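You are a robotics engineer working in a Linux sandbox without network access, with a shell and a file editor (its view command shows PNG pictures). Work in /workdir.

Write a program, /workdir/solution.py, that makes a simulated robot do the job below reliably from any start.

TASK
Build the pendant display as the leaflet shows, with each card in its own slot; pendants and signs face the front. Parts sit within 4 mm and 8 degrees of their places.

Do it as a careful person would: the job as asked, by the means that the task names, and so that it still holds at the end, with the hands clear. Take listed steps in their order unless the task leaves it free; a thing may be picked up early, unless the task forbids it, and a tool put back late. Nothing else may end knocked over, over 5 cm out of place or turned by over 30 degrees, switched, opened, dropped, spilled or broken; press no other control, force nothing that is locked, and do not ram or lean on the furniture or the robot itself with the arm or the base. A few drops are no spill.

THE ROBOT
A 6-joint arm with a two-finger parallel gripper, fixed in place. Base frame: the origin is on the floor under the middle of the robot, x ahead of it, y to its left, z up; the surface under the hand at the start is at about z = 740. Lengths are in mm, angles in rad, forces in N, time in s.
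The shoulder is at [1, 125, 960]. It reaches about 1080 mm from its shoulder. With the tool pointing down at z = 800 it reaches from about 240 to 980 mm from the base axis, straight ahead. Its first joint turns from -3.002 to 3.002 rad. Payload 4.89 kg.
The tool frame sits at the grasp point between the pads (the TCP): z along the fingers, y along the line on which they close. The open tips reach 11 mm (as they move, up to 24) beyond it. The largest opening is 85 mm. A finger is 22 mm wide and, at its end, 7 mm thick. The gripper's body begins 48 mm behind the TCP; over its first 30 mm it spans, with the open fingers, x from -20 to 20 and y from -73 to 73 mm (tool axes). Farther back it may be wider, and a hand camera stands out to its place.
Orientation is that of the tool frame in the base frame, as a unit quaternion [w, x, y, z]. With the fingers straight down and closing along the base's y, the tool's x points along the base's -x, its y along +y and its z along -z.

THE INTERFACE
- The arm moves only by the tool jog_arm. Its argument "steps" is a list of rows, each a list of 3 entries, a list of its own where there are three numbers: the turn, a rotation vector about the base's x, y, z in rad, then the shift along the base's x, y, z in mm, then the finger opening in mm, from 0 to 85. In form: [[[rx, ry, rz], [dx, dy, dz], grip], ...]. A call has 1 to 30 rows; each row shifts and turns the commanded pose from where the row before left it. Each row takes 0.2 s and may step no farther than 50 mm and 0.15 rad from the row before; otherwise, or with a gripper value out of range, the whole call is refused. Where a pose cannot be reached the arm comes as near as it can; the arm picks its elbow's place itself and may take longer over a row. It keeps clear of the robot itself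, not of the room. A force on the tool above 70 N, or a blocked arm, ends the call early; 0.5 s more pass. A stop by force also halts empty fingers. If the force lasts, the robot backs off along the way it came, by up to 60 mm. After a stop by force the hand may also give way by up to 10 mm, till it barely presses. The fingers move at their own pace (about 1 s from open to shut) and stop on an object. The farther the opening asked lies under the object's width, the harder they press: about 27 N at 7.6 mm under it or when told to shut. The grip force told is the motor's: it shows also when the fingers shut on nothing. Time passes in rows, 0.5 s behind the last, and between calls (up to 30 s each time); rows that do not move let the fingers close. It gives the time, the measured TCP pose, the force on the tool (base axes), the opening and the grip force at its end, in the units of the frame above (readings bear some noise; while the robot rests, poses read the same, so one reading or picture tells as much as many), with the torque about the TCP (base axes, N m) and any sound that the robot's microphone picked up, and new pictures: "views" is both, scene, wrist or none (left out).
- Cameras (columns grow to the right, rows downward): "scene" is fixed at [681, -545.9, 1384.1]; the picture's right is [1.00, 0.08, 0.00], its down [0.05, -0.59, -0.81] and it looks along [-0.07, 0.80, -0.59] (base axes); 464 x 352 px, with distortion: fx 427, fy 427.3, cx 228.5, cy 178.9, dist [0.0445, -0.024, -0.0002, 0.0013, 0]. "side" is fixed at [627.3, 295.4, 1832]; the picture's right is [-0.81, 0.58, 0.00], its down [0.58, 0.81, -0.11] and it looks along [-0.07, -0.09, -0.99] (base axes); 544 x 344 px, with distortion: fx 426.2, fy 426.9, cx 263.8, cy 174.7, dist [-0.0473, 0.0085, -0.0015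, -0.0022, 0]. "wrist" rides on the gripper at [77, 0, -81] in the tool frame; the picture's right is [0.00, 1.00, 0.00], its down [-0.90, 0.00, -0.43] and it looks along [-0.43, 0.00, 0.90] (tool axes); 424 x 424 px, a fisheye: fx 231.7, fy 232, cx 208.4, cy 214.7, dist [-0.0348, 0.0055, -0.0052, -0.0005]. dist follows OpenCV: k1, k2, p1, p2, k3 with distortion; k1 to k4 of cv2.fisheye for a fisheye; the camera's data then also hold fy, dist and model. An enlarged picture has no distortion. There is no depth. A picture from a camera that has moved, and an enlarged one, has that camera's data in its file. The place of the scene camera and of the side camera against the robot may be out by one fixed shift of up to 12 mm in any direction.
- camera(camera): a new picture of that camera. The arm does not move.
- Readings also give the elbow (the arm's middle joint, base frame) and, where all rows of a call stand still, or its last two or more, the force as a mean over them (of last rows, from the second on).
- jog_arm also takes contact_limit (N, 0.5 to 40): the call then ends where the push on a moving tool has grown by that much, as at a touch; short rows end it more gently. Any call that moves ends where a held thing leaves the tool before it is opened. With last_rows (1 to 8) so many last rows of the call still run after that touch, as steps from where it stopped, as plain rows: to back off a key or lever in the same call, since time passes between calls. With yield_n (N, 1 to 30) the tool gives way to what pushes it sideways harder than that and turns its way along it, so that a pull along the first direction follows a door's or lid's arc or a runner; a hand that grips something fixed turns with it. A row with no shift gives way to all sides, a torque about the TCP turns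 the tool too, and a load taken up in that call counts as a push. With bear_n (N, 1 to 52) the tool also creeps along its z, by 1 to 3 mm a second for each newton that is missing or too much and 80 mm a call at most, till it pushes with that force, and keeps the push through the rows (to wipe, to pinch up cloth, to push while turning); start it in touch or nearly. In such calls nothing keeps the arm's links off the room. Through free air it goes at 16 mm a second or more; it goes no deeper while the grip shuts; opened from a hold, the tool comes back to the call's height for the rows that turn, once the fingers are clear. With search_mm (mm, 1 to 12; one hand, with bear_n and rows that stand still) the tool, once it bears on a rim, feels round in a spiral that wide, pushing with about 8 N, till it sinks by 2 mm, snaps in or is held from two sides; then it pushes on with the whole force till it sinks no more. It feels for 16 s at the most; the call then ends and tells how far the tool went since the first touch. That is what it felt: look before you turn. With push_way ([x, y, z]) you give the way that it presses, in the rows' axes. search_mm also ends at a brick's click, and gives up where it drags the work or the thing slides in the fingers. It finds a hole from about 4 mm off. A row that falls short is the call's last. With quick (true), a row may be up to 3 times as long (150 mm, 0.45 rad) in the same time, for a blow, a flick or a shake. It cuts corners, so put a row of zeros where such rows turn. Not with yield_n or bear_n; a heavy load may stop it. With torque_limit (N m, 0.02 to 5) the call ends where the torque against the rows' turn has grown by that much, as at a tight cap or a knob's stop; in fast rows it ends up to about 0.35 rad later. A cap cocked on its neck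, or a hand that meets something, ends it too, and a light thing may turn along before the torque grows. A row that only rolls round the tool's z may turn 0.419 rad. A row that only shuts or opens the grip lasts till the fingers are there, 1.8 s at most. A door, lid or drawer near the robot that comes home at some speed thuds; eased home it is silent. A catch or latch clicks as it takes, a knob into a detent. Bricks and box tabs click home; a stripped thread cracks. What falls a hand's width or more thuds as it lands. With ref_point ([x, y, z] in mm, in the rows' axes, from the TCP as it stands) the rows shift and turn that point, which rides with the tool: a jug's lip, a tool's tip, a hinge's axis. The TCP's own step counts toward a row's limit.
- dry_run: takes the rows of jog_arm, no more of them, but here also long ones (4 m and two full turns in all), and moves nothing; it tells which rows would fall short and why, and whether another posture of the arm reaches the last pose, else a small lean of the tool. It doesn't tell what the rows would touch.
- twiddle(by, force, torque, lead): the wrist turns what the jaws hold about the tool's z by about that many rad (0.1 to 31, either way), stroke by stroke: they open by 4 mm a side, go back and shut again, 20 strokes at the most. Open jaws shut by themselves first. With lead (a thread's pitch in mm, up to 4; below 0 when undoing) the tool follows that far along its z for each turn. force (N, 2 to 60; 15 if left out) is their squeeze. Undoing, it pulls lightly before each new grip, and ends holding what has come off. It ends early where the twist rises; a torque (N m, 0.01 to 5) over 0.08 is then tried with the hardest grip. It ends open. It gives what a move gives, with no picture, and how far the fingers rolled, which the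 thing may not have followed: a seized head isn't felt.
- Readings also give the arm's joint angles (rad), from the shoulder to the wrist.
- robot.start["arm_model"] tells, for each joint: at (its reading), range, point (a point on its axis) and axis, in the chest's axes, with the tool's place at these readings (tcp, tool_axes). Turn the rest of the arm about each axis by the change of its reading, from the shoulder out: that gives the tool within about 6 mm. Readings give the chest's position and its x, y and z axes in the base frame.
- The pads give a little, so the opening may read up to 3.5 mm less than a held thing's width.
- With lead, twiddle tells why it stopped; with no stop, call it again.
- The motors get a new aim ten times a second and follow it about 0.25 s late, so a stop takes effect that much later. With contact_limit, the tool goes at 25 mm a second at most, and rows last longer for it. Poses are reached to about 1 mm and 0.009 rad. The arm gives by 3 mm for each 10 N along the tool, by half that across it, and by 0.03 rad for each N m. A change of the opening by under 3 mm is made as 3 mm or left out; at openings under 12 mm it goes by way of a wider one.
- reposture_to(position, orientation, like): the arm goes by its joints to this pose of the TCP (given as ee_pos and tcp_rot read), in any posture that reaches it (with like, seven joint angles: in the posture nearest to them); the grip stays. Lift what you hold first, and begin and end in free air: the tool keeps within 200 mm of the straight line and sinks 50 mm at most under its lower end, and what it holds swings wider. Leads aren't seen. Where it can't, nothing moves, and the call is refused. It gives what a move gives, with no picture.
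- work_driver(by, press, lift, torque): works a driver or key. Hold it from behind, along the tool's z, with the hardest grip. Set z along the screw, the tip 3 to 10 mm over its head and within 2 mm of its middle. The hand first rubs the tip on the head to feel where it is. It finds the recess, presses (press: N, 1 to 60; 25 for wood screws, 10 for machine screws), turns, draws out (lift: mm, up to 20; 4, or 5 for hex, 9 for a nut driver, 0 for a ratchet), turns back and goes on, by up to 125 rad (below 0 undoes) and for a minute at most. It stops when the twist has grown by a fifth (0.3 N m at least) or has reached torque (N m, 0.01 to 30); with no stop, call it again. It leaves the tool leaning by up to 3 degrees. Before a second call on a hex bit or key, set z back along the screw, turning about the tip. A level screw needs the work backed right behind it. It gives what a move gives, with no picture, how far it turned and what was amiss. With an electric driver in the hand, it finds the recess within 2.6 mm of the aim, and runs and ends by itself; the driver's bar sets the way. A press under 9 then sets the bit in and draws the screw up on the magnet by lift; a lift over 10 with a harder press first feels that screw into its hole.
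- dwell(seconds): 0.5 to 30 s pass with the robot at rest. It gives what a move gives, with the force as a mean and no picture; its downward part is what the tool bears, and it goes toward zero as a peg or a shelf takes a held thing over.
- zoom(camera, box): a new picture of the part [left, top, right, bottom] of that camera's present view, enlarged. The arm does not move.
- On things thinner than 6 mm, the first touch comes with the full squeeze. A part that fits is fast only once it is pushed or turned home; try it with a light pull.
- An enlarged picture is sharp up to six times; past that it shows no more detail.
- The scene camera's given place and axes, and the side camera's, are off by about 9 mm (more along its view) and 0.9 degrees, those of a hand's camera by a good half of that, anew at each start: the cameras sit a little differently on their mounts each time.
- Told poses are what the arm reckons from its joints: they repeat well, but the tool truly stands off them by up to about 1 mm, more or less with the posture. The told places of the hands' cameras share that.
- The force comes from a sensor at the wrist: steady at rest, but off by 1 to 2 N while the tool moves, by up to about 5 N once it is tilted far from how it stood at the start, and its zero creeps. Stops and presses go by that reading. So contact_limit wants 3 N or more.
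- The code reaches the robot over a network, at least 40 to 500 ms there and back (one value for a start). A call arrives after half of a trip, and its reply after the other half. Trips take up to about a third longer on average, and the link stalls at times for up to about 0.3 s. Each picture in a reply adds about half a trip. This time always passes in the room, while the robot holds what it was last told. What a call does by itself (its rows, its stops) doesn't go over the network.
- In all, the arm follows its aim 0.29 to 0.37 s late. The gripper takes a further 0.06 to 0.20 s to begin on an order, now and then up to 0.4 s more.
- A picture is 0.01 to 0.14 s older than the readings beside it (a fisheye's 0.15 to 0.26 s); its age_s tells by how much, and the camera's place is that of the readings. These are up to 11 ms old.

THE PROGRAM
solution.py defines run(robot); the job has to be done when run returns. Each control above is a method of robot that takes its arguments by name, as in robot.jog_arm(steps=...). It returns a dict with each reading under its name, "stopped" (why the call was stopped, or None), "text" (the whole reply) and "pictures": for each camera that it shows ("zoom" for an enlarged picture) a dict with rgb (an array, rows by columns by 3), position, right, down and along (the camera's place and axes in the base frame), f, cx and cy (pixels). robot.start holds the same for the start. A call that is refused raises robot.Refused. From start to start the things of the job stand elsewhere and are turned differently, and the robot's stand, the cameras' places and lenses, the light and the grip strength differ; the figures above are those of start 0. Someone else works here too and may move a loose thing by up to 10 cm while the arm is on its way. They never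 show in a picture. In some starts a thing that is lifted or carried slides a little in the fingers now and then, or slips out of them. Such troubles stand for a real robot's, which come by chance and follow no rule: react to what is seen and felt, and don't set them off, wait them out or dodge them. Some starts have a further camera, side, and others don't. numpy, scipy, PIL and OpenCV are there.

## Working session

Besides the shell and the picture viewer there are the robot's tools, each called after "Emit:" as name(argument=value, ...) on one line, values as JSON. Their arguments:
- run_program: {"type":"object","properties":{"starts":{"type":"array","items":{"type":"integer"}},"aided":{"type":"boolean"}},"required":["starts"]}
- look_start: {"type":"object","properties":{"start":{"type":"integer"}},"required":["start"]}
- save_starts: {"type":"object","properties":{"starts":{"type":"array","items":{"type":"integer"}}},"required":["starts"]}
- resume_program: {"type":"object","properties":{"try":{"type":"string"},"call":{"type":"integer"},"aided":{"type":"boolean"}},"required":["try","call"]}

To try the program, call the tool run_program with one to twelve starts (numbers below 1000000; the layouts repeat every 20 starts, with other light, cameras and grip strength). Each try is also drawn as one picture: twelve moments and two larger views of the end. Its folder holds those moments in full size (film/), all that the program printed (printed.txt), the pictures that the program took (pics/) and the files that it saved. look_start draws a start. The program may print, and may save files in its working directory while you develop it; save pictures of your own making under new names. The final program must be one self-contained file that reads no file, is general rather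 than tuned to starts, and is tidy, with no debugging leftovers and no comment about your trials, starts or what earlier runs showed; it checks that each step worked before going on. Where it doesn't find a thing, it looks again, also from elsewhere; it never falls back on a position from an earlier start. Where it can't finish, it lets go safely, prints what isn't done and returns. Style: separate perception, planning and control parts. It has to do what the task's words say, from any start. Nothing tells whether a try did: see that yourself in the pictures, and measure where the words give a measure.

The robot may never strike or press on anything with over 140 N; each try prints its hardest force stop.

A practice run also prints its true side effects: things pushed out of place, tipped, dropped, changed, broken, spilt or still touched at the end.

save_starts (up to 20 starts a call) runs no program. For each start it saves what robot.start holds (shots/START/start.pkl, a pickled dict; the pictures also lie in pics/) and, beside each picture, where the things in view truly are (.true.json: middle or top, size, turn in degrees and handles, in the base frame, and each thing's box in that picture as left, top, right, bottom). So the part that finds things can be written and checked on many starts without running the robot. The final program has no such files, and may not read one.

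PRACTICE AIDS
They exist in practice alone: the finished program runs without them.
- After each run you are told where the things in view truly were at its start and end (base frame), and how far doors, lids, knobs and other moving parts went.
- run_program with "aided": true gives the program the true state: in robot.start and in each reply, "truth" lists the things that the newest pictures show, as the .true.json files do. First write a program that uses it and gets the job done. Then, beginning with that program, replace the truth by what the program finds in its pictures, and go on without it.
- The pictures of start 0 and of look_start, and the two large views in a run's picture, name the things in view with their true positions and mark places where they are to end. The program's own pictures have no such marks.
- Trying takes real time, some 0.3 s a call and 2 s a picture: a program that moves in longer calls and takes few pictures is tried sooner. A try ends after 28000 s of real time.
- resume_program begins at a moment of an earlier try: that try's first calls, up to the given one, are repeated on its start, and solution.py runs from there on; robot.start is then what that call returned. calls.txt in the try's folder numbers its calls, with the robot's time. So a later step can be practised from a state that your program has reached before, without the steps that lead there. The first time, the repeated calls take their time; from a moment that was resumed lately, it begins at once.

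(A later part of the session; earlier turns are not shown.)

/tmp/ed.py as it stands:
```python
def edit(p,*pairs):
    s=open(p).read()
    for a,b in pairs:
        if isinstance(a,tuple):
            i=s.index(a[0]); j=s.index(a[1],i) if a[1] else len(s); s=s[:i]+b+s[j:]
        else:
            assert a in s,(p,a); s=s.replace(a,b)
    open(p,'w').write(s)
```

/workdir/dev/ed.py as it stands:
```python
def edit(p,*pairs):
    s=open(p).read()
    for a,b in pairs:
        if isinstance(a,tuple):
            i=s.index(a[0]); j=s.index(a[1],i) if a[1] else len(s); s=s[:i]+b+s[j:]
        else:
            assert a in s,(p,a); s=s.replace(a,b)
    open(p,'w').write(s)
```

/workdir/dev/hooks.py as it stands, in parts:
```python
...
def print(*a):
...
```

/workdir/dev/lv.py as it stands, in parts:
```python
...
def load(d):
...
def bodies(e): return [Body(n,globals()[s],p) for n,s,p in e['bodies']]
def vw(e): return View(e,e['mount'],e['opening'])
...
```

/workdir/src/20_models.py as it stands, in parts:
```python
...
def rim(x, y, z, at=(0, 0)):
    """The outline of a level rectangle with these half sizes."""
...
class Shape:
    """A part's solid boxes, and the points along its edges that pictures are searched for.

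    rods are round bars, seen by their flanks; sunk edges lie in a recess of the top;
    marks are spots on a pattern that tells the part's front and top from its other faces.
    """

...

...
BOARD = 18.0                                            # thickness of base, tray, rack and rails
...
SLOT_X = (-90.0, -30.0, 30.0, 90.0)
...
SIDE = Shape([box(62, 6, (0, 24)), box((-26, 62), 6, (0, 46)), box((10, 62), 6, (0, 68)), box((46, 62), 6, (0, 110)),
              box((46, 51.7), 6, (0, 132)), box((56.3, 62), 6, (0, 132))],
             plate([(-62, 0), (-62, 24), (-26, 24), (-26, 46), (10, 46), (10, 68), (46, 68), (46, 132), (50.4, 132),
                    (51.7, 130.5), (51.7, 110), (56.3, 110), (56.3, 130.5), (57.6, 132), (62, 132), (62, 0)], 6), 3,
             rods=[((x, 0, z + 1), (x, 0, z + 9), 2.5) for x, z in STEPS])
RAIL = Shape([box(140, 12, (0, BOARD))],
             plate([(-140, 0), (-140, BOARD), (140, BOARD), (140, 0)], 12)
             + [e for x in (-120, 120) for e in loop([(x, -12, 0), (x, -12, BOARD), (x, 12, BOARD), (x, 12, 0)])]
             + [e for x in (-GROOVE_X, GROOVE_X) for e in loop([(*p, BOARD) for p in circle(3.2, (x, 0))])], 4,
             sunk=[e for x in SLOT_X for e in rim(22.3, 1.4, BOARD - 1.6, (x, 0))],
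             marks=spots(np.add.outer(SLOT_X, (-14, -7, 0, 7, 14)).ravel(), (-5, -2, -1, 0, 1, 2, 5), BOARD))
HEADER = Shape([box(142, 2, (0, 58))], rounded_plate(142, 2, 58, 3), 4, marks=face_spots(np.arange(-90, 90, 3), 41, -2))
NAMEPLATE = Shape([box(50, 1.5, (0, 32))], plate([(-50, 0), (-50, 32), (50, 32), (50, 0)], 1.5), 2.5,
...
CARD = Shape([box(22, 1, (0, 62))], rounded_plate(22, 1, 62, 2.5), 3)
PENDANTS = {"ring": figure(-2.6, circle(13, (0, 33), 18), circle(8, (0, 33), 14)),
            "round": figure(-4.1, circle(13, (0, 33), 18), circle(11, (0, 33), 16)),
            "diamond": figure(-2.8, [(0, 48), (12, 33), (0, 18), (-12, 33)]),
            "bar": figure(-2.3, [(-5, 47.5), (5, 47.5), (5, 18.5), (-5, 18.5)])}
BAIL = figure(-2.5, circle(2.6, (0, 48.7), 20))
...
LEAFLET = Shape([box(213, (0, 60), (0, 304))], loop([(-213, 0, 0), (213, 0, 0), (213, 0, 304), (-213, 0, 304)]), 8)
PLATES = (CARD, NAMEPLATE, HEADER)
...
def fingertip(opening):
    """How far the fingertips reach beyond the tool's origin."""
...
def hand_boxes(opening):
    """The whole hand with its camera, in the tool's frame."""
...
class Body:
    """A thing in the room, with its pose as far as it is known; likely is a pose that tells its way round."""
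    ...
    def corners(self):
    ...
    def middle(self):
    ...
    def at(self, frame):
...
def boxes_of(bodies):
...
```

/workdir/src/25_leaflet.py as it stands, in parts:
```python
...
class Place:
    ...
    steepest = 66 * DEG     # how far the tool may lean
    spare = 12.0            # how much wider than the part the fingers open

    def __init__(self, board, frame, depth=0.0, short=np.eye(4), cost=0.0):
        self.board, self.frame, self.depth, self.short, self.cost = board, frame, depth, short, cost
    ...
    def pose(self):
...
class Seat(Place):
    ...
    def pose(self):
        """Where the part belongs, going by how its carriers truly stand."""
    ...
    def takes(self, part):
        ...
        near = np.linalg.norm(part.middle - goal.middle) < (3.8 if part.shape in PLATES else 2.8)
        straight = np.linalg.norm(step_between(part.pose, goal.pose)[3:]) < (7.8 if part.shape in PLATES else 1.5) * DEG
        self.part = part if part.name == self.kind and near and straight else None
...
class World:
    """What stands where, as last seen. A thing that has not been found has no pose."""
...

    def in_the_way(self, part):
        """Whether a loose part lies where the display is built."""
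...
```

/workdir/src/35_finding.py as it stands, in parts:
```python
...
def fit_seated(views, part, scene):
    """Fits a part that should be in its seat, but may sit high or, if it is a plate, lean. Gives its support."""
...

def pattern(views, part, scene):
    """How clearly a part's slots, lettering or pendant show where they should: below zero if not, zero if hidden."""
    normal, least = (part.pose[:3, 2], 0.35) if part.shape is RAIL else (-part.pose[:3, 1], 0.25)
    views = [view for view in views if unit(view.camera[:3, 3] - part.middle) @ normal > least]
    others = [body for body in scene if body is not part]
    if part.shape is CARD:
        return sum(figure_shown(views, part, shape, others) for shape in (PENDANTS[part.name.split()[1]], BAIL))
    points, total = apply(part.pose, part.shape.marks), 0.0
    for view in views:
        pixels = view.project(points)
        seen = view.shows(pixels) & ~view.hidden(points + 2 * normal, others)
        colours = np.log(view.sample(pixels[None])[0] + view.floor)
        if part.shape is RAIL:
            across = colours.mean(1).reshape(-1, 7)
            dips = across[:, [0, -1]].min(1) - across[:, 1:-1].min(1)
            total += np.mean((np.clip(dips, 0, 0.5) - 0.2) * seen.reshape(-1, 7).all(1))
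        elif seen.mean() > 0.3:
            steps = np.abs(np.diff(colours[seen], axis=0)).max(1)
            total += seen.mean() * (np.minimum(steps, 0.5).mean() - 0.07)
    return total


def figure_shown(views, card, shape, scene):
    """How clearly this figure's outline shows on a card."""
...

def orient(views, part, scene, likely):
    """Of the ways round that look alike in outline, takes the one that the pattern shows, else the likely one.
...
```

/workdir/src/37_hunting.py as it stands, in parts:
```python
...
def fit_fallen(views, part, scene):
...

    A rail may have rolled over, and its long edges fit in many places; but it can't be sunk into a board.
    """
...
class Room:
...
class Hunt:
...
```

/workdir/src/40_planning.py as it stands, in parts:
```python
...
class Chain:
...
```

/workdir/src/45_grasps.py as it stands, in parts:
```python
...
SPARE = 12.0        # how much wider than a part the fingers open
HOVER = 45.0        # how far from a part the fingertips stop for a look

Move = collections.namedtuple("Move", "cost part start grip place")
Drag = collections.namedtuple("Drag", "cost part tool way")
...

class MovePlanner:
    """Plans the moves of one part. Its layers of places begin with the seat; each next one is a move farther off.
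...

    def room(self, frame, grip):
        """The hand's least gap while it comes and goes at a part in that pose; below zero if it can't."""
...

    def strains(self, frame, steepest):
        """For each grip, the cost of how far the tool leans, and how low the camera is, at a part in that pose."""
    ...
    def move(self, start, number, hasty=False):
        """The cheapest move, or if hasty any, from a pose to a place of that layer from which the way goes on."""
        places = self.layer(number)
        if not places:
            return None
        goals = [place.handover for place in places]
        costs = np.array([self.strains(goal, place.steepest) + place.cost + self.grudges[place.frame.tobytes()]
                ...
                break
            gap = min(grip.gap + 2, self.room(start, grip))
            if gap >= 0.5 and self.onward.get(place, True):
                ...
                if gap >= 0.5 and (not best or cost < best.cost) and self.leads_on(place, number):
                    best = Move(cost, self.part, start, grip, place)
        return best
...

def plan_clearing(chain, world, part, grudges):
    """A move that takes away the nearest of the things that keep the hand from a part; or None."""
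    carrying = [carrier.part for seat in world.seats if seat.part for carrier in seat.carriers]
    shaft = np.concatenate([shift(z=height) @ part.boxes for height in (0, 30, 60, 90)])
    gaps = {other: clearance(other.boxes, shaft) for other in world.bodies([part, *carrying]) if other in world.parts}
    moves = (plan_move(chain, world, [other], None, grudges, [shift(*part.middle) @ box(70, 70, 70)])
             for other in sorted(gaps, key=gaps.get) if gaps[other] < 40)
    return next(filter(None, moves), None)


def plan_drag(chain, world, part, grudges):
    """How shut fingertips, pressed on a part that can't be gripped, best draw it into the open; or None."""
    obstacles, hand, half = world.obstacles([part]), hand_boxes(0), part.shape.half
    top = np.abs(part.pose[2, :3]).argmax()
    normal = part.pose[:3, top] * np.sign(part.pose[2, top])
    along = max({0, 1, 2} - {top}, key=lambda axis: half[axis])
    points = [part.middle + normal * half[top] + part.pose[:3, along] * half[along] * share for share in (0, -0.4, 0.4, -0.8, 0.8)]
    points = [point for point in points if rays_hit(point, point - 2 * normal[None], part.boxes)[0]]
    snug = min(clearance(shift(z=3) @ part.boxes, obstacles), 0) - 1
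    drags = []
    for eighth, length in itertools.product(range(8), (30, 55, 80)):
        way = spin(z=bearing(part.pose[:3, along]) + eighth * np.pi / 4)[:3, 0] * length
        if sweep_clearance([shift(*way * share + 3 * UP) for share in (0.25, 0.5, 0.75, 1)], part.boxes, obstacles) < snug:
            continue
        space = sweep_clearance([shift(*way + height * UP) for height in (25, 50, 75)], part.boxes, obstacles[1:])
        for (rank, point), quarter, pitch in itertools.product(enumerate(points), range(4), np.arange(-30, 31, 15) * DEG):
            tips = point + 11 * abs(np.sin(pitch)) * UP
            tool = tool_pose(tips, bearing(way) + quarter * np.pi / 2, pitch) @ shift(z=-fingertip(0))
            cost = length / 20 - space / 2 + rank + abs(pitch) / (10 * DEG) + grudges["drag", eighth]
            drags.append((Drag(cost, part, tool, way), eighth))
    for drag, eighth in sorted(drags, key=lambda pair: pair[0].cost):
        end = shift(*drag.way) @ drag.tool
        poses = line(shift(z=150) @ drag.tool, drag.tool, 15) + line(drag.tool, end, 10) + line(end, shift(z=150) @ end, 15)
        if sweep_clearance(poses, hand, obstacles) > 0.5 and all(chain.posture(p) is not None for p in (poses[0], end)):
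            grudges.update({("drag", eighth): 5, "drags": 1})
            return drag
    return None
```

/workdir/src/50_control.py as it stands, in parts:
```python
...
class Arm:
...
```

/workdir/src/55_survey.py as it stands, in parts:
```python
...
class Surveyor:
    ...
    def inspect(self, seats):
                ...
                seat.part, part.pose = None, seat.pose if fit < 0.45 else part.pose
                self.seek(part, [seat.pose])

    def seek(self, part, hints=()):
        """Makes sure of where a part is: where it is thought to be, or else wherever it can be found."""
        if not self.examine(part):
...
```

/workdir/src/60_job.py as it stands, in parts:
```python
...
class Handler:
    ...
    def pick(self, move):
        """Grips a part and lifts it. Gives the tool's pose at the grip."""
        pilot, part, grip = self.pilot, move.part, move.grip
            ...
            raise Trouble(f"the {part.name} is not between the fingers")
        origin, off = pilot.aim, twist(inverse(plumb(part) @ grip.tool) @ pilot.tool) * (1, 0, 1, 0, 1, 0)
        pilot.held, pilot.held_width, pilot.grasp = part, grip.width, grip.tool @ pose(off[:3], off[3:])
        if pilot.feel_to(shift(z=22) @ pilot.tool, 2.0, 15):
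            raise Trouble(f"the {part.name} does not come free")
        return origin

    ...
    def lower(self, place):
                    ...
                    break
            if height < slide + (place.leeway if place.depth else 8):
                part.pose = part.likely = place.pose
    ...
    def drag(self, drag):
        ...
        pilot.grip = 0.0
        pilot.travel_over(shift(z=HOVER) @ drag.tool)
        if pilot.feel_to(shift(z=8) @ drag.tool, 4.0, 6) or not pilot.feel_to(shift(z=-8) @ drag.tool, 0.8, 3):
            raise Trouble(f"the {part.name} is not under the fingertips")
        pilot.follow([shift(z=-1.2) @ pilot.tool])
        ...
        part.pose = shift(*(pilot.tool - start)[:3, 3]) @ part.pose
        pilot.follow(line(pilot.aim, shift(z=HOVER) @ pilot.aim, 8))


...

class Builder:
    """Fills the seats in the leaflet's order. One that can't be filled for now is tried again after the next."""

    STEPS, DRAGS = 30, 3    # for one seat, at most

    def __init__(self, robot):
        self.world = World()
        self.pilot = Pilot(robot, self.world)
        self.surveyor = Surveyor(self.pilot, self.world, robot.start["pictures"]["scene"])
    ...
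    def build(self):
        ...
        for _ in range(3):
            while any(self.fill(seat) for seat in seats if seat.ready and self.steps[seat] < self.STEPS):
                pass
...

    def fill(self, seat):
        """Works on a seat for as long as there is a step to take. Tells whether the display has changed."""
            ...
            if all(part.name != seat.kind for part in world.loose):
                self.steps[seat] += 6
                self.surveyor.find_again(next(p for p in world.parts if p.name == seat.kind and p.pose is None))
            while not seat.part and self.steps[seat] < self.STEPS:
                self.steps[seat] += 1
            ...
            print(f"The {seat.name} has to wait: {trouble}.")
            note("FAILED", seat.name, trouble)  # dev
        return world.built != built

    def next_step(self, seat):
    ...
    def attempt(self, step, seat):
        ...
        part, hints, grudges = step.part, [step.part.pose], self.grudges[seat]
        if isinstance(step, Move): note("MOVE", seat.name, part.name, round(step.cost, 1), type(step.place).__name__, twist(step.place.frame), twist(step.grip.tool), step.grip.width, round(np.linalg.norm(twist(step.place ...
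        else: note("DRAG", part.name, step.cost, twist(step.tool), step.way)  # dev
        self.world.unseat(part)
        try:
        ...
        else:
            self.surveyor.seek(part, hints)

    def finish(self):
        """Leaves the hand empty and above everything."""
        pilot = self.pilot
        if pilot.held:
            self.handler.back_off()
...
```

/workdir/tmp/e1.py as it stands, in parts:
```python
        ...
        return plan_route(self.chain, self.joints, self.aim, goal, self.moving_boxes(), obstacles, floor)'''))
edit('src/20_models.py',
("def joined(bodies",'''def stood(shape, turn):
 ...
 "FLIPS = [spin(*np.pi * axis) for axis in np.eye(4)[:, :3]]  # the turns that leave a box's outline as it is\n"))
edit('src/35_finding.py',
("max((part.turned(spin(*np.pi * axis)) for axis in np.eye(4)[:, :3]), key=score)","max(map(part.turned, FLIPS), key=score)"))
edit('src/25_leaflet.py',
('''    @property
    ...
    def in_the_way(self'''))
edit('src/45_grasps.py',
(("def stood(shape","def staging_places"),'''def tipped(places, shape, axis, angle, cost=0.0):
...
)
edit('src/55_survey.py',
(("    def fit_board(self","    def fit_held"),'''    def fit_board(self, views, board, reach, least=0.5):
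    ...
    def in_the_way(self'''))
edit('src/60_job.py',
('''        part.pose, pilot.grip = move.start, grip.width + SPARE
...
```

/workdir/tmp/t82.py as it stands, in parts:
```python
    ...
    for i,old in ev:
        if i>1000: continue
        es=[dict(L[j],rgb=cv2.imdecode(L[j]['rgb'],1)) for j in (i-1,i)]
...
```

View /workdir/tmp/a.png

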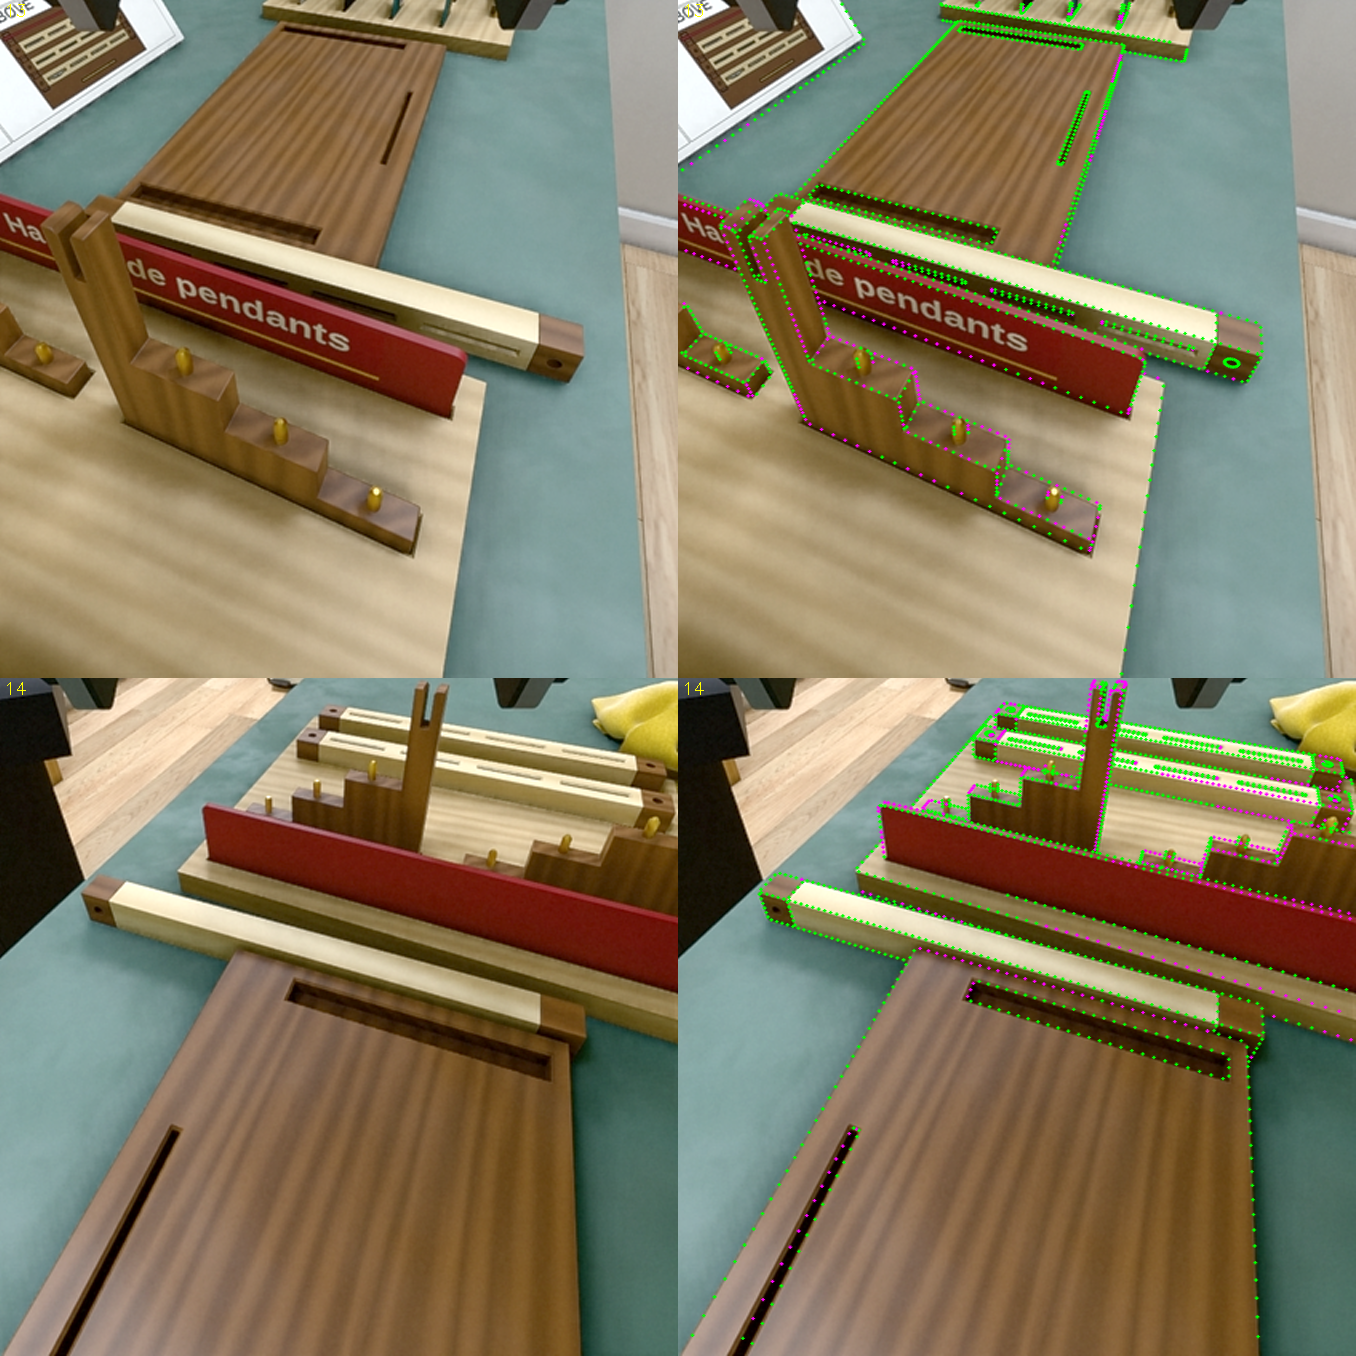

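```bash
cd /workdir; python3 - <<'E'
exec(open('dev/ed.py').read())
edit('src/20_models.py',
 (("             sunk=[e for x in SLOT_X","HEADER = "),'''             sunk=RAIL_SLOTS)
SLOTS = Shape(RAIL.boxes, (), 4, sunk=RAIL_SLOTS)
'''),
 ("RAIL = Shape(","RAIL_SLOTS = [edge for x in SLOT_X for edge in rim(22.3, 1.4, BOARD - 1.6, (x, 0))]\nRAIL = Shape("),
 ("marks are spots on a pattern that tells the part's front and top from its other faces.","marks are spots on the lettering, which tells the part's front and top from its other faces."))
edit('src/35_finding.py',
 (("def pattern(views","def orient("),'''def pattern(views, part, scene):
    """How clearly a part's slots, pendant or lettering show where they should: below zero if not, zero if hidden."""
    normal, others = part.pose[:3, 2] if part.shape is RAIL else -part.pose[:3, 1], [b for b in scene if b is not part]
    views, total = [view for view in views if unit(view.camera[:3, 3] - part.middle) @ normal > 0.25], 0.0
    if part.shape.marks is None:
        for shape in (SLOTS,) if part.shape is RAIL else (PENDANTS[part.name.split()[1]], BAIL):
            face = Body(part.name, shape, part.pose)
            refine(views, {face: (0.3, 0.4, 0.3, 0.002, 0.002, 0.002)}, others, blurs=(0.8, 0.5))
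            count = sum(len(Trace(view, face, others).points) for view in views)
            total += (support(views, face, others) - 0.4) * min(count / 20, 1)
        return total
    points = apply(part.pose, part.shape.marks)
    for view in views:
        pixels = view.project(points)
        seen = view.shows(pixels) & ~view.hidden(points + 2 * normal, others)
        if seen.mean() > 0.3:
            steps = np.diff(np.log(view.sample(pixels[None, seen])[0] + view.floor), axis=0)
            total += seen.mean() * (np.minimum(np.abs(steps).max(1), 0.5).mean() - 0.07)
    return total


'''))
E
sed -i 's/if i>1000: continue/if 90<i<945 and "start30" in d or i>1000: continue/' tmp/t82.py
(python3 tmp/t82.py runs/019_start30 runs/017* runs/018* runs/019_start3[1-9] runs/019_start4* runs/01[3456]* > tmp/o82.txt 2>&1 &) 
python3 tmp/t80.py runs/017* runs/018* runs/019_start3[1-9] runs/019_start4* | grep -v dark; sleep 100; cat tmp/o82.txt
```

```text
slots zoom 505
   support [0.253 0.462 0.565 0.835 0.872 0.897 0.919 0.926 0.942]
   old [0.064 0.14  0.28  0.447 0.477 0.501 0.52  0.526 0.542]
slots fisheye 100
   support [0.395 0.449 0.492 0.694 0.855 0.901 0.932 0.937 0.938]
   old [0.173 0.23  0.34  0.43  0.487 0.506 0.53  0.536 0.538]
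blank zoom 547
   support [0.    0.004 0.014 0.042 0.072 0.107 0.218 0.476 0.834]
   old [-0.397 -0.382 -0.372 -0.339 -0.306 -0.256  0.229  0.484  0.509]
blank fisheye 80
   support [0.    0.    0.006 0.04  0.116 0.291 0.679 0.868 0.883]
   old [-0.385 -0.381 -0.365 -0.281  0.047  0.403  0.502  0.527  0.531]
019_start30 14 old 0.76 new 0.92 [-0.26, -0.26, -0.04, -0.04] True up [ 0. -1.  0.] agree -1.00 d 0.9 3s
019_start30 60 old 0.65 new 0.82 [-0.34, -0.34, 0.0, 0.0] True up [-0.  0. -1.] agree -0.48 d 3.5 4s
019_start30 65 old 0.57 new 0.65 [-0.01, -0.01, 0.0, 0.0] True up [-0.  -0.9  0.5] agree 0.48 d 286.6 4s
019_start30 71 old 0.82 new 0.82 [-0.33, -0.33, 0.0, 0.0] True up [ 0. -0. -1.] agree -1.00 d 0.6 3s
019_start30 84 old 0.66 new 0.94 [0.46, 0.46, 0.0, 0.0] True up [ 0. -0.  1.] agree 1.00 d 0.6 3s
019_start30 945 old 0.49 new 0.73 [0.0, 0.0, 0.0, 0.0] True up [0.  1.  0.3] agree 0.31 d 11.4 2s
019_start30 951 old 0.92 new 0.92 [-0.33, -0.33, 0.0, 0.0] True up [ 0.  -0.1 -1. ] agree 1.00 d 0.0 4s
019_start30 957 old 0.84 new 0.84 [-0.33, -0.33, 0.41, 0.41] True up [-0. -1.  0.] agree 1.00 d 0.4 4s
019_start30 963 old 0.91 new 0.93 [0.47, 0.47, 0.0, 0.0] True up [-0.  0.  1.] agree 1.00 d 0.7 4s
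019_start30 977 old 0.84 new 0.84 [0.0, 0.0, 0.48, 0.48] True up [ 0. -0.  1.] agree 1.00 d 0.6 4s
019_start30 979 old 0.84 new 0.84 [0.0, 0.0, 0.49, 0.49] True up [ 0. -0.  1.] agree 1.00 d 0.5 4s
019_start30 996 old 0.89 new 0.92 [0.49, 0.49, 0.0, 0.0] True up [ 0. -0.  1.] agree 1.00 d 0.9 4s
017_start34 22 old 0.87), (0.59 new 0.91 [0.49, 0.49, 0.0, 0.0] True up [0. 0. 1.] agree 1.00 d 1.2 3s
017_start34 63 old 0.47), (0.38 new 0.88 [0.49, 0.49, 0.0, 0.0] True up [-0. -0.  1.] agree -0.31 d 1.7 4s
017_start34 65 old 0.58), (0.51 new 0.88 [0.47, 0.47, 0.0, 0.0] True up [-0. -0.  1.] agree 0.27 d 2.3 3s
017_start34 83 old 0.56), (0.51 new 0.88 [0.48, 0.48, 0.0, 0.0] True up [0. 0. 1.] agree 0.24 d 0.5 3s
017_start34 88 old 0.56), (0.6 new 0.88 [0.47, 0.47, 0.0, 0.0] True up [-0. -0.  1.] agree 0.91 d 2.2 3s
017_start34 93 old 0.5), (0.54 new 0.87 [0.47, 0.47, 0.0, 0.0] True up [-0. -0.  1.] agree 1.00 d 321.0 4s
017_start34 99 old 0.81), (0.56 new 0.88 [0.49, 0.49, 0.0, 0.0] True up [0. 0. 1.] agree 1.00 d 1.4 3s
017_start39 61 old 0.88), (0.59 new 0.89 [0.47, 0.47, 0.0, 0.0] True up [0. 0. 1.] agree 1.00 d 2.3 3s
017_start39 82 old 0.89), (0.55 new 0.89 [0.49, 0.49, 0.0, 0.0] True up [-0.  0.  1.] agree 1.00 d 1.8 4s
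017_start39 92 old 0.8), (0.63 new 0.87 [0.46, 0.46, 0.0, 0.0] True up [-0.  0.  1.] agree 1.00 d 2.0 3s
017_start39 102 old 0.87), (0.64 new 0.87 [0.46, 0.46, 0.0, 0.0] True up [-0.  0.  1.] agree 1.00 d 2.3 3s
017_start39 121 old 0.88), (0.55 new 0.88 [0.49, 0.49, 0.0, 0.0] True up [ 0. -0.  1.] agree 1.00 d 1.7 4s
018_start23 69 old 0.84 new 0.86 [0.51, 0.51, 0.0, 0.0] True up [-0. -0.  1.] agree 1.00 d 1.0 3s
019_start33 23 old 0.91 new 0.93 [0.44, 0.44, 0.0, 0.0] True up [ 0. -0.  1.] agree 1.00 d 2.0 3s
019_start35 14 old 0.88 new 0.88 [0.18, 0.18, -0.25, -0.25] True up [ 0. -1.  0.] agree 1.00 d 0.9 3s
019_start35 62 old 0.88 new 0.88 [-0.31, -0.31, 0.16, 0.16] True up [ 0. -1.  0.] agree 1.00 d 0.9 3s
019_start35 72 old 0.93 new 0.94 [0.5, 0.5, 0.0, 0.0] True up [-0.  0.  1.] agree 1.00 d 1.0 3s
019_start35 81 old 0.86 new 0.92 [0.49, 0.49, 0.0, 0.0] True up [ 0. -0.  1.] agree 1.00 d 1.2 3s
013_start10 24 old 0.76), (0.7 new 0.94 [-0.23, -0.23, -0.02, -0.02] True up [ 0. -1.  0.] agree -1.00 d 0.1 3s
013_start10 73 old 0.38), (0.33 new 0.50 [-0.12, -0.12, 0.0, 0.0] True up [-0. -0. -1.] agree -1.00 d 395.9 3s
013_start10 79 old 0.94), (0.56 new 0.94 [0.48, 0.48, 0.0, 0.0] True up [-0.  0.  1.] agree 1.00 d 0.0 4s
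013_start13 28 old 0.24), (0.25 new 0.34 [-0.19, -0.19, 0.0, 0.0] True up [ 0.  -0.2 -1. ] agree -0.98 d 49.1 4s
013_start13 34 old 0.93), (0.65 new 0.94 [0.48, 0.48, 0.0, 0.0] True up [ 0. -0.  1.] agree 1.00 d 0.1 4s
013_start13 49 old 0.81), (0.56 new 0.81 [0.0, 0.0, 0.36, 0.36] True up [0. 0. 1.] agree 1.00 d 0.0 3s
014_start0 46 old 0.94), (0.62 new 0.94 [0.0, 0.0, 0.51, 0.51] True up [0. 0. 1.] agree 1.00 d 0.0 4s
014_start0 48 old 0.91), (0.55 new 0.92 [0.49, 0.49, 0.0, 0.0] True up [0. 0. 1.] agree 1.00 d 0.3 4s
014_start0 50 old 0.9), (0.57 new 0.91 [0.47, 0.47, 0.0, 0.0] True up [-0.  0.  1.] agree 1.00 d 0.2 4s
014_start0 86 old 0.94), (0.59 new 0.94 [0.5, 0.5, 0.0, 0.0] True up [0. 0. 1.] agree 1.00 d 0.1 4s
```

```bash
cd /workdir; pkill -f t82.py; python3 - <<'E'
exec(open('dev/ed.py').read())
edit('src/35_finding.py',
 (("def pattern(views","    points = apply(part.pose, part.shape.marks)"),'''def figure_shown(views, figure, scene):
    """How clearly the outline of a figure on a part shows."""
    count = sum(len(Trace(view, figure, scene).points) for view in views)
    return (support(views, figure, scene) - 0.4) * min(count / 20, 1)


def pattern(views, part, scene):
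    """How clearly a part's slots, pendant or lettering show where they should: below zero if not, zero if hidden."""
    normal, others = part.pose[:3, 2] if part.shape is RAIL else -part.pose[:3, 1], [b for b in scene if b is not part]
    views, total = [view for view in views if unit(view.camera[:3, 3] - part.middle) @ normal > 0.25], 0.0
    if part.shape is RAIL:
        return figure_shown(views, Body("slots", SLOTS, part.pose), others)
    if part.shape is CARD:
        for figure in (Body("pendant", shape, part.pose) for shape in (PENDANTS[part.name.split()[1]], BAIL)):
            refine(views, {figure: (0.3, 0.4, 0.3, 0.002, 0.002, 0.002)}, others, blurs=(0.8, 0.5))
            total += figure_shown(views, figure, others)
        return total
'''))
E
python3 tmp/t82.py runs/019_start30 runs/019_start35 runs/013_start10 | cut -c1-100
cat > tmp/t83.py <<'E'
# pattern of seated rails at inspection, and in the survey
import sys,re
dirs=sys.argv[1:]; sys.argv=['x']
exec(open('/workdir/dev/lv.py').read())
def note(*a): pass
for d in dirs:
    ev=[int(m[1]) for m in re.finditer(r'\[\d+\|(\d+)\] SEATED \w+ rail',open(d+'/notes.txt').read())]
    L=pickle.load(open(d+'/log.pkl','rb')); out=[]
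    for i in ev:
        e=dict(L[i],rgb=cv2.imdecode(L[i]['rgb'],1)); v=vw(e); B=bodies(L[i+1])
        r=min((b for b in B if b.shape is RAIL),key=lambda b:np.linalg.norm(v.project(b.middle)-212))
        fit_seated([v],r,B); out.append(round(float(pattern([v],r,B)),2))
    W=[vw(dict(L[i],rgb=cv2.imdecode(L[i]['rgb'],1),mount=L[14]['mount'])) for i in range(9) if L[i].get('model')=='fisheye']
    B=bodies(L[13])
    print(d[5:],out,[round(float(pattern(W,r,B)),2) for r in B if r.shape is RAIL],flush=True)
E
python3 tmp/t83.py runs/017* runs/018* runs/019_start*
```

```text
019_start30 14 old 0.76 new 0.92 [-0.28, -0.28, -0.05, -0.05] True up [ 0. -1.  0.] agree -1.00 d 0.
019_start30 60 old 0.65 new 0.82 [-0.34, -0.34, -0.0, -0.0] True up [-0.  0. -1.] agree -0.48 d 3.5 
019_start30 65 old 0.57 new 0.65 [-0.01, -0.01, -0.0, -0.0] True up [-0.  -0.9  0.5] agree 0.48 d 28
019_start30 71 old 0.82 new 0.82 [-0.34, -0.34, -0.0, -0.0] True up [ 0. -0. -1.] agree -1.00 d 0.6 
019_start30 84 old 0.66 new 0.94 [0.44, 0.44, -0.0, -0.0] True up [ 0. -0.  1.] agree 1.00 d 0.6 3s
019_start30 945 old 0.49 new 0.73 [-0.0, -0.0, -0.0, -0.0] True up [0.  1.  0.3] agree 0.31 d 11.4 2
019_start30 951 old 0.92 new 0.92 [-0.33, -0.33, -0.0, -0.0] True up [ 0.  -0.1 -1. ] agree 1.00 d 0
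019_start30 957 old 0.84 new 0.84 [-0.33, -0.33, 0.4, 0.4] True up [-0. -1.  0.] agree 1.00 d 0.4 4s
019_start30 963 old 0.91 new 0.93 [0.42, 0.42, -0.0, -0.0] True up [-0.  0.  1.] agree 1.00 d 0.7 4s
019_start30 977 old 0.84 new 0.84 [-0.0, -0.0, 0.42, 0.42] True up [ 0. -0.  1.] agree 1.00 d 0.6 3s
019_start30 979 old 0.84 new 0.84 [-0.0, -0.0, 0.42, 0.42] True up [ 0. -0.  1.] agree 1.00 d 0.5 4s
019_start30 996 old 0.89 new 0.92 [0.43, 0.43, -0.0, -0.0] True up [ 0. -0.  1.] agree 1.00 d 0.9 4s
019_start35 14 old 0.88 new 0.88 [0.12, 0.12, -0.27, -0.27] True up [ 0. -1.  0.] agree 1.00 d 0.9 3
019_start35 62 old 0.88 new 0.88 [-0.31, -0.31, 0.15, 0.15] True up [ 0. -1.  0.] agree 1.00 d 0.9 3
019_start35 72 old 0.93 new 0.94 [0.42, 0.42, -0.0, -0.0] True up [-0.  0.  1.] agree 1.00 d 1.0 3s
019_start35 81 old 0.86 new 0.92 [0.41, 0.41, -0.0, -0.0] True up [ 0. -0.  1.] agree 1.00 d 1.2 3s
013_start10 24 old 0.76), (0.7 new 0.94 [-0.26, -0.26, -0.02, -0.02] True up [ 0. -1.  0.] agree -1.
013_start10 73 old 0.38), (0.33 new 0.50 [-0.14, -0.14, -0.0, -0.0] True up [-0. -0. -1.] agree -1.0
013_start10 79 old 0.94), (0.56 new 0.94 [0.44, 0.44, -0.0, -0.0] True up [-0.  0.  1.] agree 1.00 d
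017_start20 [0.51, 0.53, 0.53] [0.41, 0.45, 0.29]
017_start28 [0.43, 0.43, 0.42] [0.35, 0.42, 0.27]
017_start34 [0.44, 0.44, 0.42] [0.2, 0.37, 0.21]
017_start36 [0.47, 0.5, 0.45] [0.4, 0.41, 0.36]
017_start38 [0.15, 0.48, 0.47] [0.3, 0.36, 0.28]
017_start39 [0.34, 0.47, 0.47] [0.47, 0.44, 0.43]
018_start21 [0.43, 0.48, 0.45] [0.44, 0.3, 0.33]
018_start22 [0.51, 0.53, 0.51] [0.53, 0.53, 0.46]
018_start23 [0.49, 0.5, 0.46] [0.49, 0.48, 0.46]
018_start24 [0.48, 0.48, 0.47] [0.53, 0.47, 0.52]
018_start25 [0.07, 0.46, 0.46] [0.44, 0.34, 0.34]
018_start26 [0.43, 0.45, 0.46] [0.37, 0.51, 0.46]
018_start27 [0.48, 0.48, 0.46] [0.42, 0.44, 0.23]
018_start29 [0.42, 0.45, 0.45] [0.44, 0.3, 0.47]
019_start30 [0.14, 0.5, 0.5, -0.17, -0.17, 0.5, 0.5] [0.5, 0.42, -0.09]
019_start31 [0.45, 0.47, 0.47] [0.39, 0.33, 0.28]
019_start32 [0.44, 0.49, 0.48] [0.39, 0.4, 0.24]
019_start33 [0.46, 0.44, 0.44] [0.43, 0.31, 0.26]
019_start35 [0.51, 0.47, 0.45] [0.43, -0.32, 0.39]
019_start37 [0.52, 0.51, 0.48] [0.48, 0.45, 0.34]
019_start41 [0.49, 0.48, 0.46] [0.46, 0.45, 0.39]
019_start42 [0.49, 0.52, 0.51] [0.33, 0.41, 0.31]
```

```bash
cd /workdir; python3 - <<'E'
exec(open('dev/ed.py').read())
edit('src/37_hunting.py',
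 (("    A rail may have rolled over","    spans = "),'''    A rail may have rolled over, and its long edges fit in many places; but it can't be sunk into anything solid.
    """
    solids = [body for body in scene if body.shape not in (LEAFLET, *PLATES)]
    ground = np.concatenate([boxes_of(solids), [solids[0].pose @ box(3000, 3000, (-100, 0))]])
'''))
edit('src/25_leaflet.py',
 ("    spare = 12.0            # how much wider than the part the fingers open\n","    spare = 12.0            # how much wider than the part the fingers open\n    carriers = ()           # the seats whose parts carry this one\n"),
 ("< (7.8 if part.shape in PLATES else 1.5) * DEG","< (10 if part.shape in PLATES else 1.5) * DEG"),
 ('''    def in_the_way(self, part):''','''    def orphans(self):
        """Empties the seats whose carriers are gone, and gives the parts that were in them."""
        parts = []
        for seat in self.seats:
            if seat.part and not all(carrier.part for carrier in seat.carriers):
                parts.append(seat.part)
                seat.part = None
        return parts

    def load(self, part):
        """The parts that this one carries, at first or second hand, in the order in which they were put on."""
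        parts = [part]
        for seat in self.seats:
            if seat.part and any(carrier.part in parts for carrier in seat.carriers):
                parts.append(seat.part)
        return parts[1:]

    def in_the_way(self, part):'''))
edit('src/45_grasps.py',
 ('''HOVER = 45.0        # how far from a part the fingertips stop for a look
''','''HOVER = 45.0        # how far from a part the fingertips stop for a look
SKIM = 5.0          # how far a part is lifted while it is drawn from under something
'''),
 ('"cost part start grip place"','"cost part start way grip place"'),
 ('''class MovePlanner:''','''def way_out(part, bodies):
    """The shortest level shift after which a part can be lifted past these bodies; None if there is none."""
    def gap(shifts):
        return sweep_clearance([shift(*way) for way in shifts], part.boxes, obstacles)

    obstacles = boxes_of([body for body in bodies
                          if body.middle[2] > part.middle[2] or clearance(body.boxes, part.boxes) > -1])
    lift = np.arange(SKIM, 160, 8)[:, None] * UP
    if gap(lift) > -2.5:
        return np.zeros(3)
    for length in (15, 30, 45, 60, 80):
        ways = [spin(z=turn * 30 * DEG)[:3, 0] * length for turn in range(12)]
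        ways = [way for way in ways if gap(np.linspace(0, 1, 8)[:, None] * way + SKIM * UP) > -1 and gap(way + lift) > 5]
        if ways:
            return max(ways, key=lambda way: gap(way + lift))
    return None


class MovePlanner:'''),
 (("    def room(self, frame, grip):","    def strains("),'''    def room(self, frame, grip, way=np.zeros(3)):
        """The hand's least gap while it comes to a part in that pose and takes it out that way; below zero if it can't."""
        key = frame.tobytes(), grip
        if key not in self.rooms:
            tool = shift(z=2.5 * grip.by_edges) @ frame @ grip.tool
            back, out = tool @ shift(z=-grip.standoff), shift(*way + SKIM * UP) @ tool
            rise = max(self.ceiling - self.part.at(frame).corners[:, 2].min(), HOVER)
            coming = [tool] + line(tool, back, 15) + line(back, shift(z=rise) @ back, 25)
            going = line(shift(z=SKIM) @ tool, out, 12) + line(out, shift(z=rise) @ out, 12)
            gap = min(sweep_clearance(coming, hand_boxes(grip.width + SPARE), self.obstacles),
                      sweep_clearance([tool] + going, hand_boxes(grip.width), self.obstacles))
            for reach in (tool, tool @ shift(z=-HOVER), shift(z=min(rise, 100)) @ out):
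                joints = self.chain.posture(reach) if gap > 0 else None
                gap = -1 if joints is None else min(gap, clearance(self.chain.wrist_boxes(joints), self.obstacles))
            self.rooms[key] = gap
        return self.rooms[key]

'''),
 ('''        places = self.layer(number)
        if not places:
            return None
''','''        places, way = self.layer(number), way_out(self.part.at(start), self.world.bodies([self.part]))
        if not places or way is None:
            return None
'''),
 ("self.room(start, grip))","self.room(start, grip, way))"),
 ("Move(cost, self.part, start, grip, place)","Move(cost, self.part, start, way, grip, place)"),
 (("def plan_clearing(",None),'''def plan_clearing(chain, world, part, grudges):
    """A move that takes away the nearest of the things that keep the hand from a part, its load first; or None."""
    shaft = np.concatenate([shift(z=height) @ part.boxes for height in (0, 30, 60, 90)])
    gaps = {other: clearance(other.boxes, shaft) for other in world.bodies([part]) if other in world.parts}
    near = sorted((other for other in gaps if gaps[other] < 40),
                  key=lambda other: gaps[other] + 3 * len(world.load(other)) + 40 * (other.shape is SIDE))
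    free = dict.fromkeys(top for other in near for top in [other] + world.load(other) if not world.load(top))
    moves = (plan_move(chain, world, [top], None, grudges, [shift(*part.middle) @ box(70, 70, 70)]) for top in free)
    return next(filter(None, moves), None)


def pressing(point, direction, pitch):
    """The tool's pose in which the lowest edge of the shut fingertips is on a point."""
    tool = tool_pose(point, direction, pitch)
    return tool @ shift(x=9 * np.sign(np.round(tool[2, 0], 3)), z=-fingertip(0))


def plan_drag(chain, world, part, grudges):
    """How shut fingertips, pressed on a part that can't be gripped, best draw it into the open; or None."""
    def gap(shifts):
        return sweep_clearance([shift(*way) for way in shifts], part.boxes, obstacles)

    obstacles, hand, half = world.obstacles([part]), hand_boxes(0), part.shape.half
    top = np.abs(part.pose[2, :3]).argmax()
    normal = part.pose[:3, top] * np.sign(part.pose[2, top])
    along = max({0, 1, 2} - {top}, key=lambda axis: half[axis])
    points = [part.middle + normal * half[top] + part.pose[:3, along] * half[along] * share
              for share in (0, -0.4, 0.4, -0.75, 0.75)]
    points = [point for point in points if rays_hit(point, point - 2 * normal[None], part.boxes)[0]]
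    snug = min(gap([3 * UP]), 0) - 1
    directions = bearing(part.pose[:3, along]) + np.arange(8) * np.pi / 4
    touches = [(rank + abs(pitch) / (10 * DEG), pressing(point, direction, pitch))
               for rank, point in enumerate(points) for direction in directions for pitch in np.arange(-60, 61, 15) * DEG]
    touches = [(cost, tool) for cost, tool in touches if sweep_clearance(way_off(tool), hand, obstacles) > 0.5]
    drags = []
    for (eighth, direction), length in itertools.product(enumerate(directions), (30, 55, 80)):
        way = spin(z=direction)[:3, 0] * length
        if gap([way * share + 3 * UP for share in (0.25, 0.5, 0.75, 1)]) >= snug:
            cost = length / 20 - gap([way + height * UP for height in (25, 50, 75)]) / 2 + grudges["drag", eighth]
            drags += [(Drag(cost + more, part, tool, way), eighth) for more, tool in touches]
    for drag, eighth in sorted(drags, key=lambda pair: pair[0].cost):
        end = shift(*drag.way) @ drag.tool
        if sweep_clearance(line(drag.tool, end, 10) + way_off(end), hand, obstacles) > 0.5:
            postures = [chain.posture(frame) for tool in (drag.tool, end) for frame in (tool, way_off(tool)[-1])]
            if all(joints is not None and clearance(chain.wrist_boxes(joints), obstacles) > 5 for joints in postures):
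                grudges.update({("drag", eighth): 5, "drags": 1})
                return drag
    return None


def drawn_back(tool):
    """The poses through which the fingertips leave what they press on: a little up, then back along the fingers."""
    raised = shift(z=8) @ tool
    return [raised] + line(raised, raised @ shift(z=-HOVER), 15)


def way_off(tool):
    """The poses from pressing on something up into the open."""
    poses = [tool] + drawn_back(tool)
    return poses + line(poses[-1], shift(z=100) @ poses[-1], 25)
'''))
edit('src/55_survey.py',
 ('''                self.seek(part, [seat.pose])
''','''                self.seek(part, [seat.pose])
                for orphan in world.orphans():
                    self.seek(orphan)
'''))
edit('src/60_job.py',
 ('''Gives the tool's pose at the grip."""''','''Gives the tool's pose in which it could be put back."""'''),
 ('''        origin, off = pilot.aim, twist(inverse(plumb(part) @ grip.tool) @ pilot.tool) * (1, 0, 1, 0, 1, 0)
        pilot.held, pilot.held_width, pilot.grasp = part, grip.width, grip.tool @ pose(off[:3], off[3:])
        if pilot.feel_to(shift(z=22) @ pilot.tool, 2.0, 15):
            raise Trouble(f"the {part.name} does not come free")
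''','''        origin, off = shift(*move.way) @ pilot.aim, twist(inverse(plumb(part) @ grip.tool) @ pilot.tool) * (1, 0, 1, 0, 1, 0)
        pilot.held, pilot.held_width, pilot.grasp = part, grip.width, grip.tool @ pose(off[:3], off[3:])
        for way in [SKIM * UP, move.way] * int(move.way.any()) + [22 * UP]:
            if pilot.feel_to(shift(*way) @ pilot.tool, 2.0, 15):
                raise Trouble(f"the {part.name} does not come free")
'''),
 ('''            if height < slide + (place.leeway''','''            if place.carriers and not touched and height < -4.2:
                raise Trouble(f"nothing bears the {part.name} at its place")
            if height < slide + (place.leeway'''),
 ('''        pilot.travel_over(shift(z=HOVER) @ drag.tool)
        if pilot.feel_to(shift(z=8) @ drag.tool, 4.0, 6) or not pilot.feel_to(shift(z=-8) @ drag.tool, 0.8, 3):
''','''        near, *_, far = drawn_back(drag.tool)
        pilot.travel_over(far)
        if any(pilot.feel_to(goal, 8.0, 6) for goal in (far, near)) or not pilot.feel_to(shift(z=-8) @ drag.tool, 0.8, 3):
'''),
 ('''        pilot.follow(line(pilot.aim, shift(z=HOVER) @ pilot.aim, 8))
''','''        pilot.follow(drawn_back(pilot.aim))
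'''),
 (("class Builder:","    def __init__(self, robot):\n        self.world = World()"),'''class Builder:
    """Fills the seats in the leaflet's order. One that can't be filled for now is tried again after the next."""

    STEPS, DRAGS = 36, 3    # for one seat, at most
    ALL_STEPS = 160         # for the whole display, at most
    SETBACK = 3             # the steps that a failure counts as, on top of its own

'''),
 ("if seat.ready and self.steps[seat] < self.STEPS):","if seat.ready and self.may_work_on(seat)):"),
 ('''    def fill(self, seat):''','''    def may_work_on(self, seat):
        return self.steps[seat] < self.STEPS and sum(self.steps.values()) < self.ALL_STEPS

    def fill(self, seat):'''),
 ("                self.steps[seat] += 6\n","                self.steps[seat] += self.SETBACK\n"),
 ("while not seat.part and self.steps[seat] < self.STEPS:","while not seat.part and self.may_work_on(seat):"),
 ('''            note("FAILED", seat.name, trouble)  # dev
''','''            note("FAILED", seat.name, trouble)  # dev
            self.steps[seat] += self.SETBACK
'''),
 ('''            if isinstance(step, Move):
                grudges[step.grip] += 3
''','''            self.steps[seat] += self.SETBACK
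            if isinstance(step, Move):
                grudges[step.grip] += 3
'''),
 ('''        else:
            self.surveyor.seek(part, hints)
''','''        else:
            self.surveyor.seek(part, hints)
        for carrier in step.place.carriers if isinstance(step, Move) and not seat.part else ():
            if carrier.part:
                self.surveyor.inspect([carrier])
'''))
E
cat tmp/t64.py | head -40
```

```text
exec(open('/workdir/dev/lv.py').read().split("if __name__")[0])
def note(*a): pass
def world_of(e):
    w=World(); B=bodies(e)
    for b in B:
        if b.name in('base','tray','rack','leaflet'): getattr(w,b.name).pose=b.pose
        else: w.parts.append(b)
    w.table=w.base.pose[2,3]; return w
def tag(m):
    lean=lambda f:round(np.arccos(-(f@m.grip.tool)[2,2])/DEG)
    return '%s%s(w%d %d>%d)'%('S' if isinstance(m.place,Seat) else m.place.board.name[0],'d'*bool(m.place.depth),m.grip.width,lean(m.start),lean(m.place.handover))
def first_world(d):
    L=load(d); e=[x for x in L if x['held']][0]; i=L.index(e) if 0 else [k for k,x in enumerate(L) if x is e][0]
    return world_of(L[i-1])
if __name__=='__main__':
  rng=np.random.default_rng(0); which=eval(sys.argv[1]); n=int(sys.argv[2])
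  for d in sys.argv[3:]:
    k=int(d.split('start')[-1])%20
    chain=Chain(pickle.load(open('shots/%d/start.pkl'%k,'rb'))); w=first_world(d); print('==',d)
    for i,seat in enumerate(w.seats):
        part=[p for p in w.loose if p.name==seat.kind][0]; home=part.middle
        for _ in range(n*(i in which)):
            for _ in range(500):
                s=rng.uniform(0,0.7); c=home*(1-s)+seat.pose[:3,3]*s+rng.normal(0,40,3)
                part.pose=level((*c[:2],w.table),rng.uniform(-3,3))@stood(part.shape,spin(x=rng.choice([-1,1])*np.pi/2))
                b=w.board_under(part)
                if b: part.pose=shift(z=BOARD)@part.pose
                if clearance(shift(z=0.5)@part.boxes,w.obstacles([part]))>0: break
            out='%s on %s %s: '%(seat.name,b.name if b else 'table',part.middle[:2].round()); t=time.time(); g=collections.Counter()
            for _ in range(6):
                m=plan_move(chain,w,[part],seat,g)
                if not m:
                    dr=g['drags']<3 and plan_drag(chain,w,part,g)
                    if not dr: out+=' NONE'; break
                    part.pose=shift(*dr.way)@part.pose; out+=' drag'; continue
                out+=' '+tag(m)
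                if m.place is seat: break
                part.pose=m.place.pose
            print(out,'%.0fs'%(time.time()-t),flush=True)
        part.pose=seat.pose; seat.part=part
```

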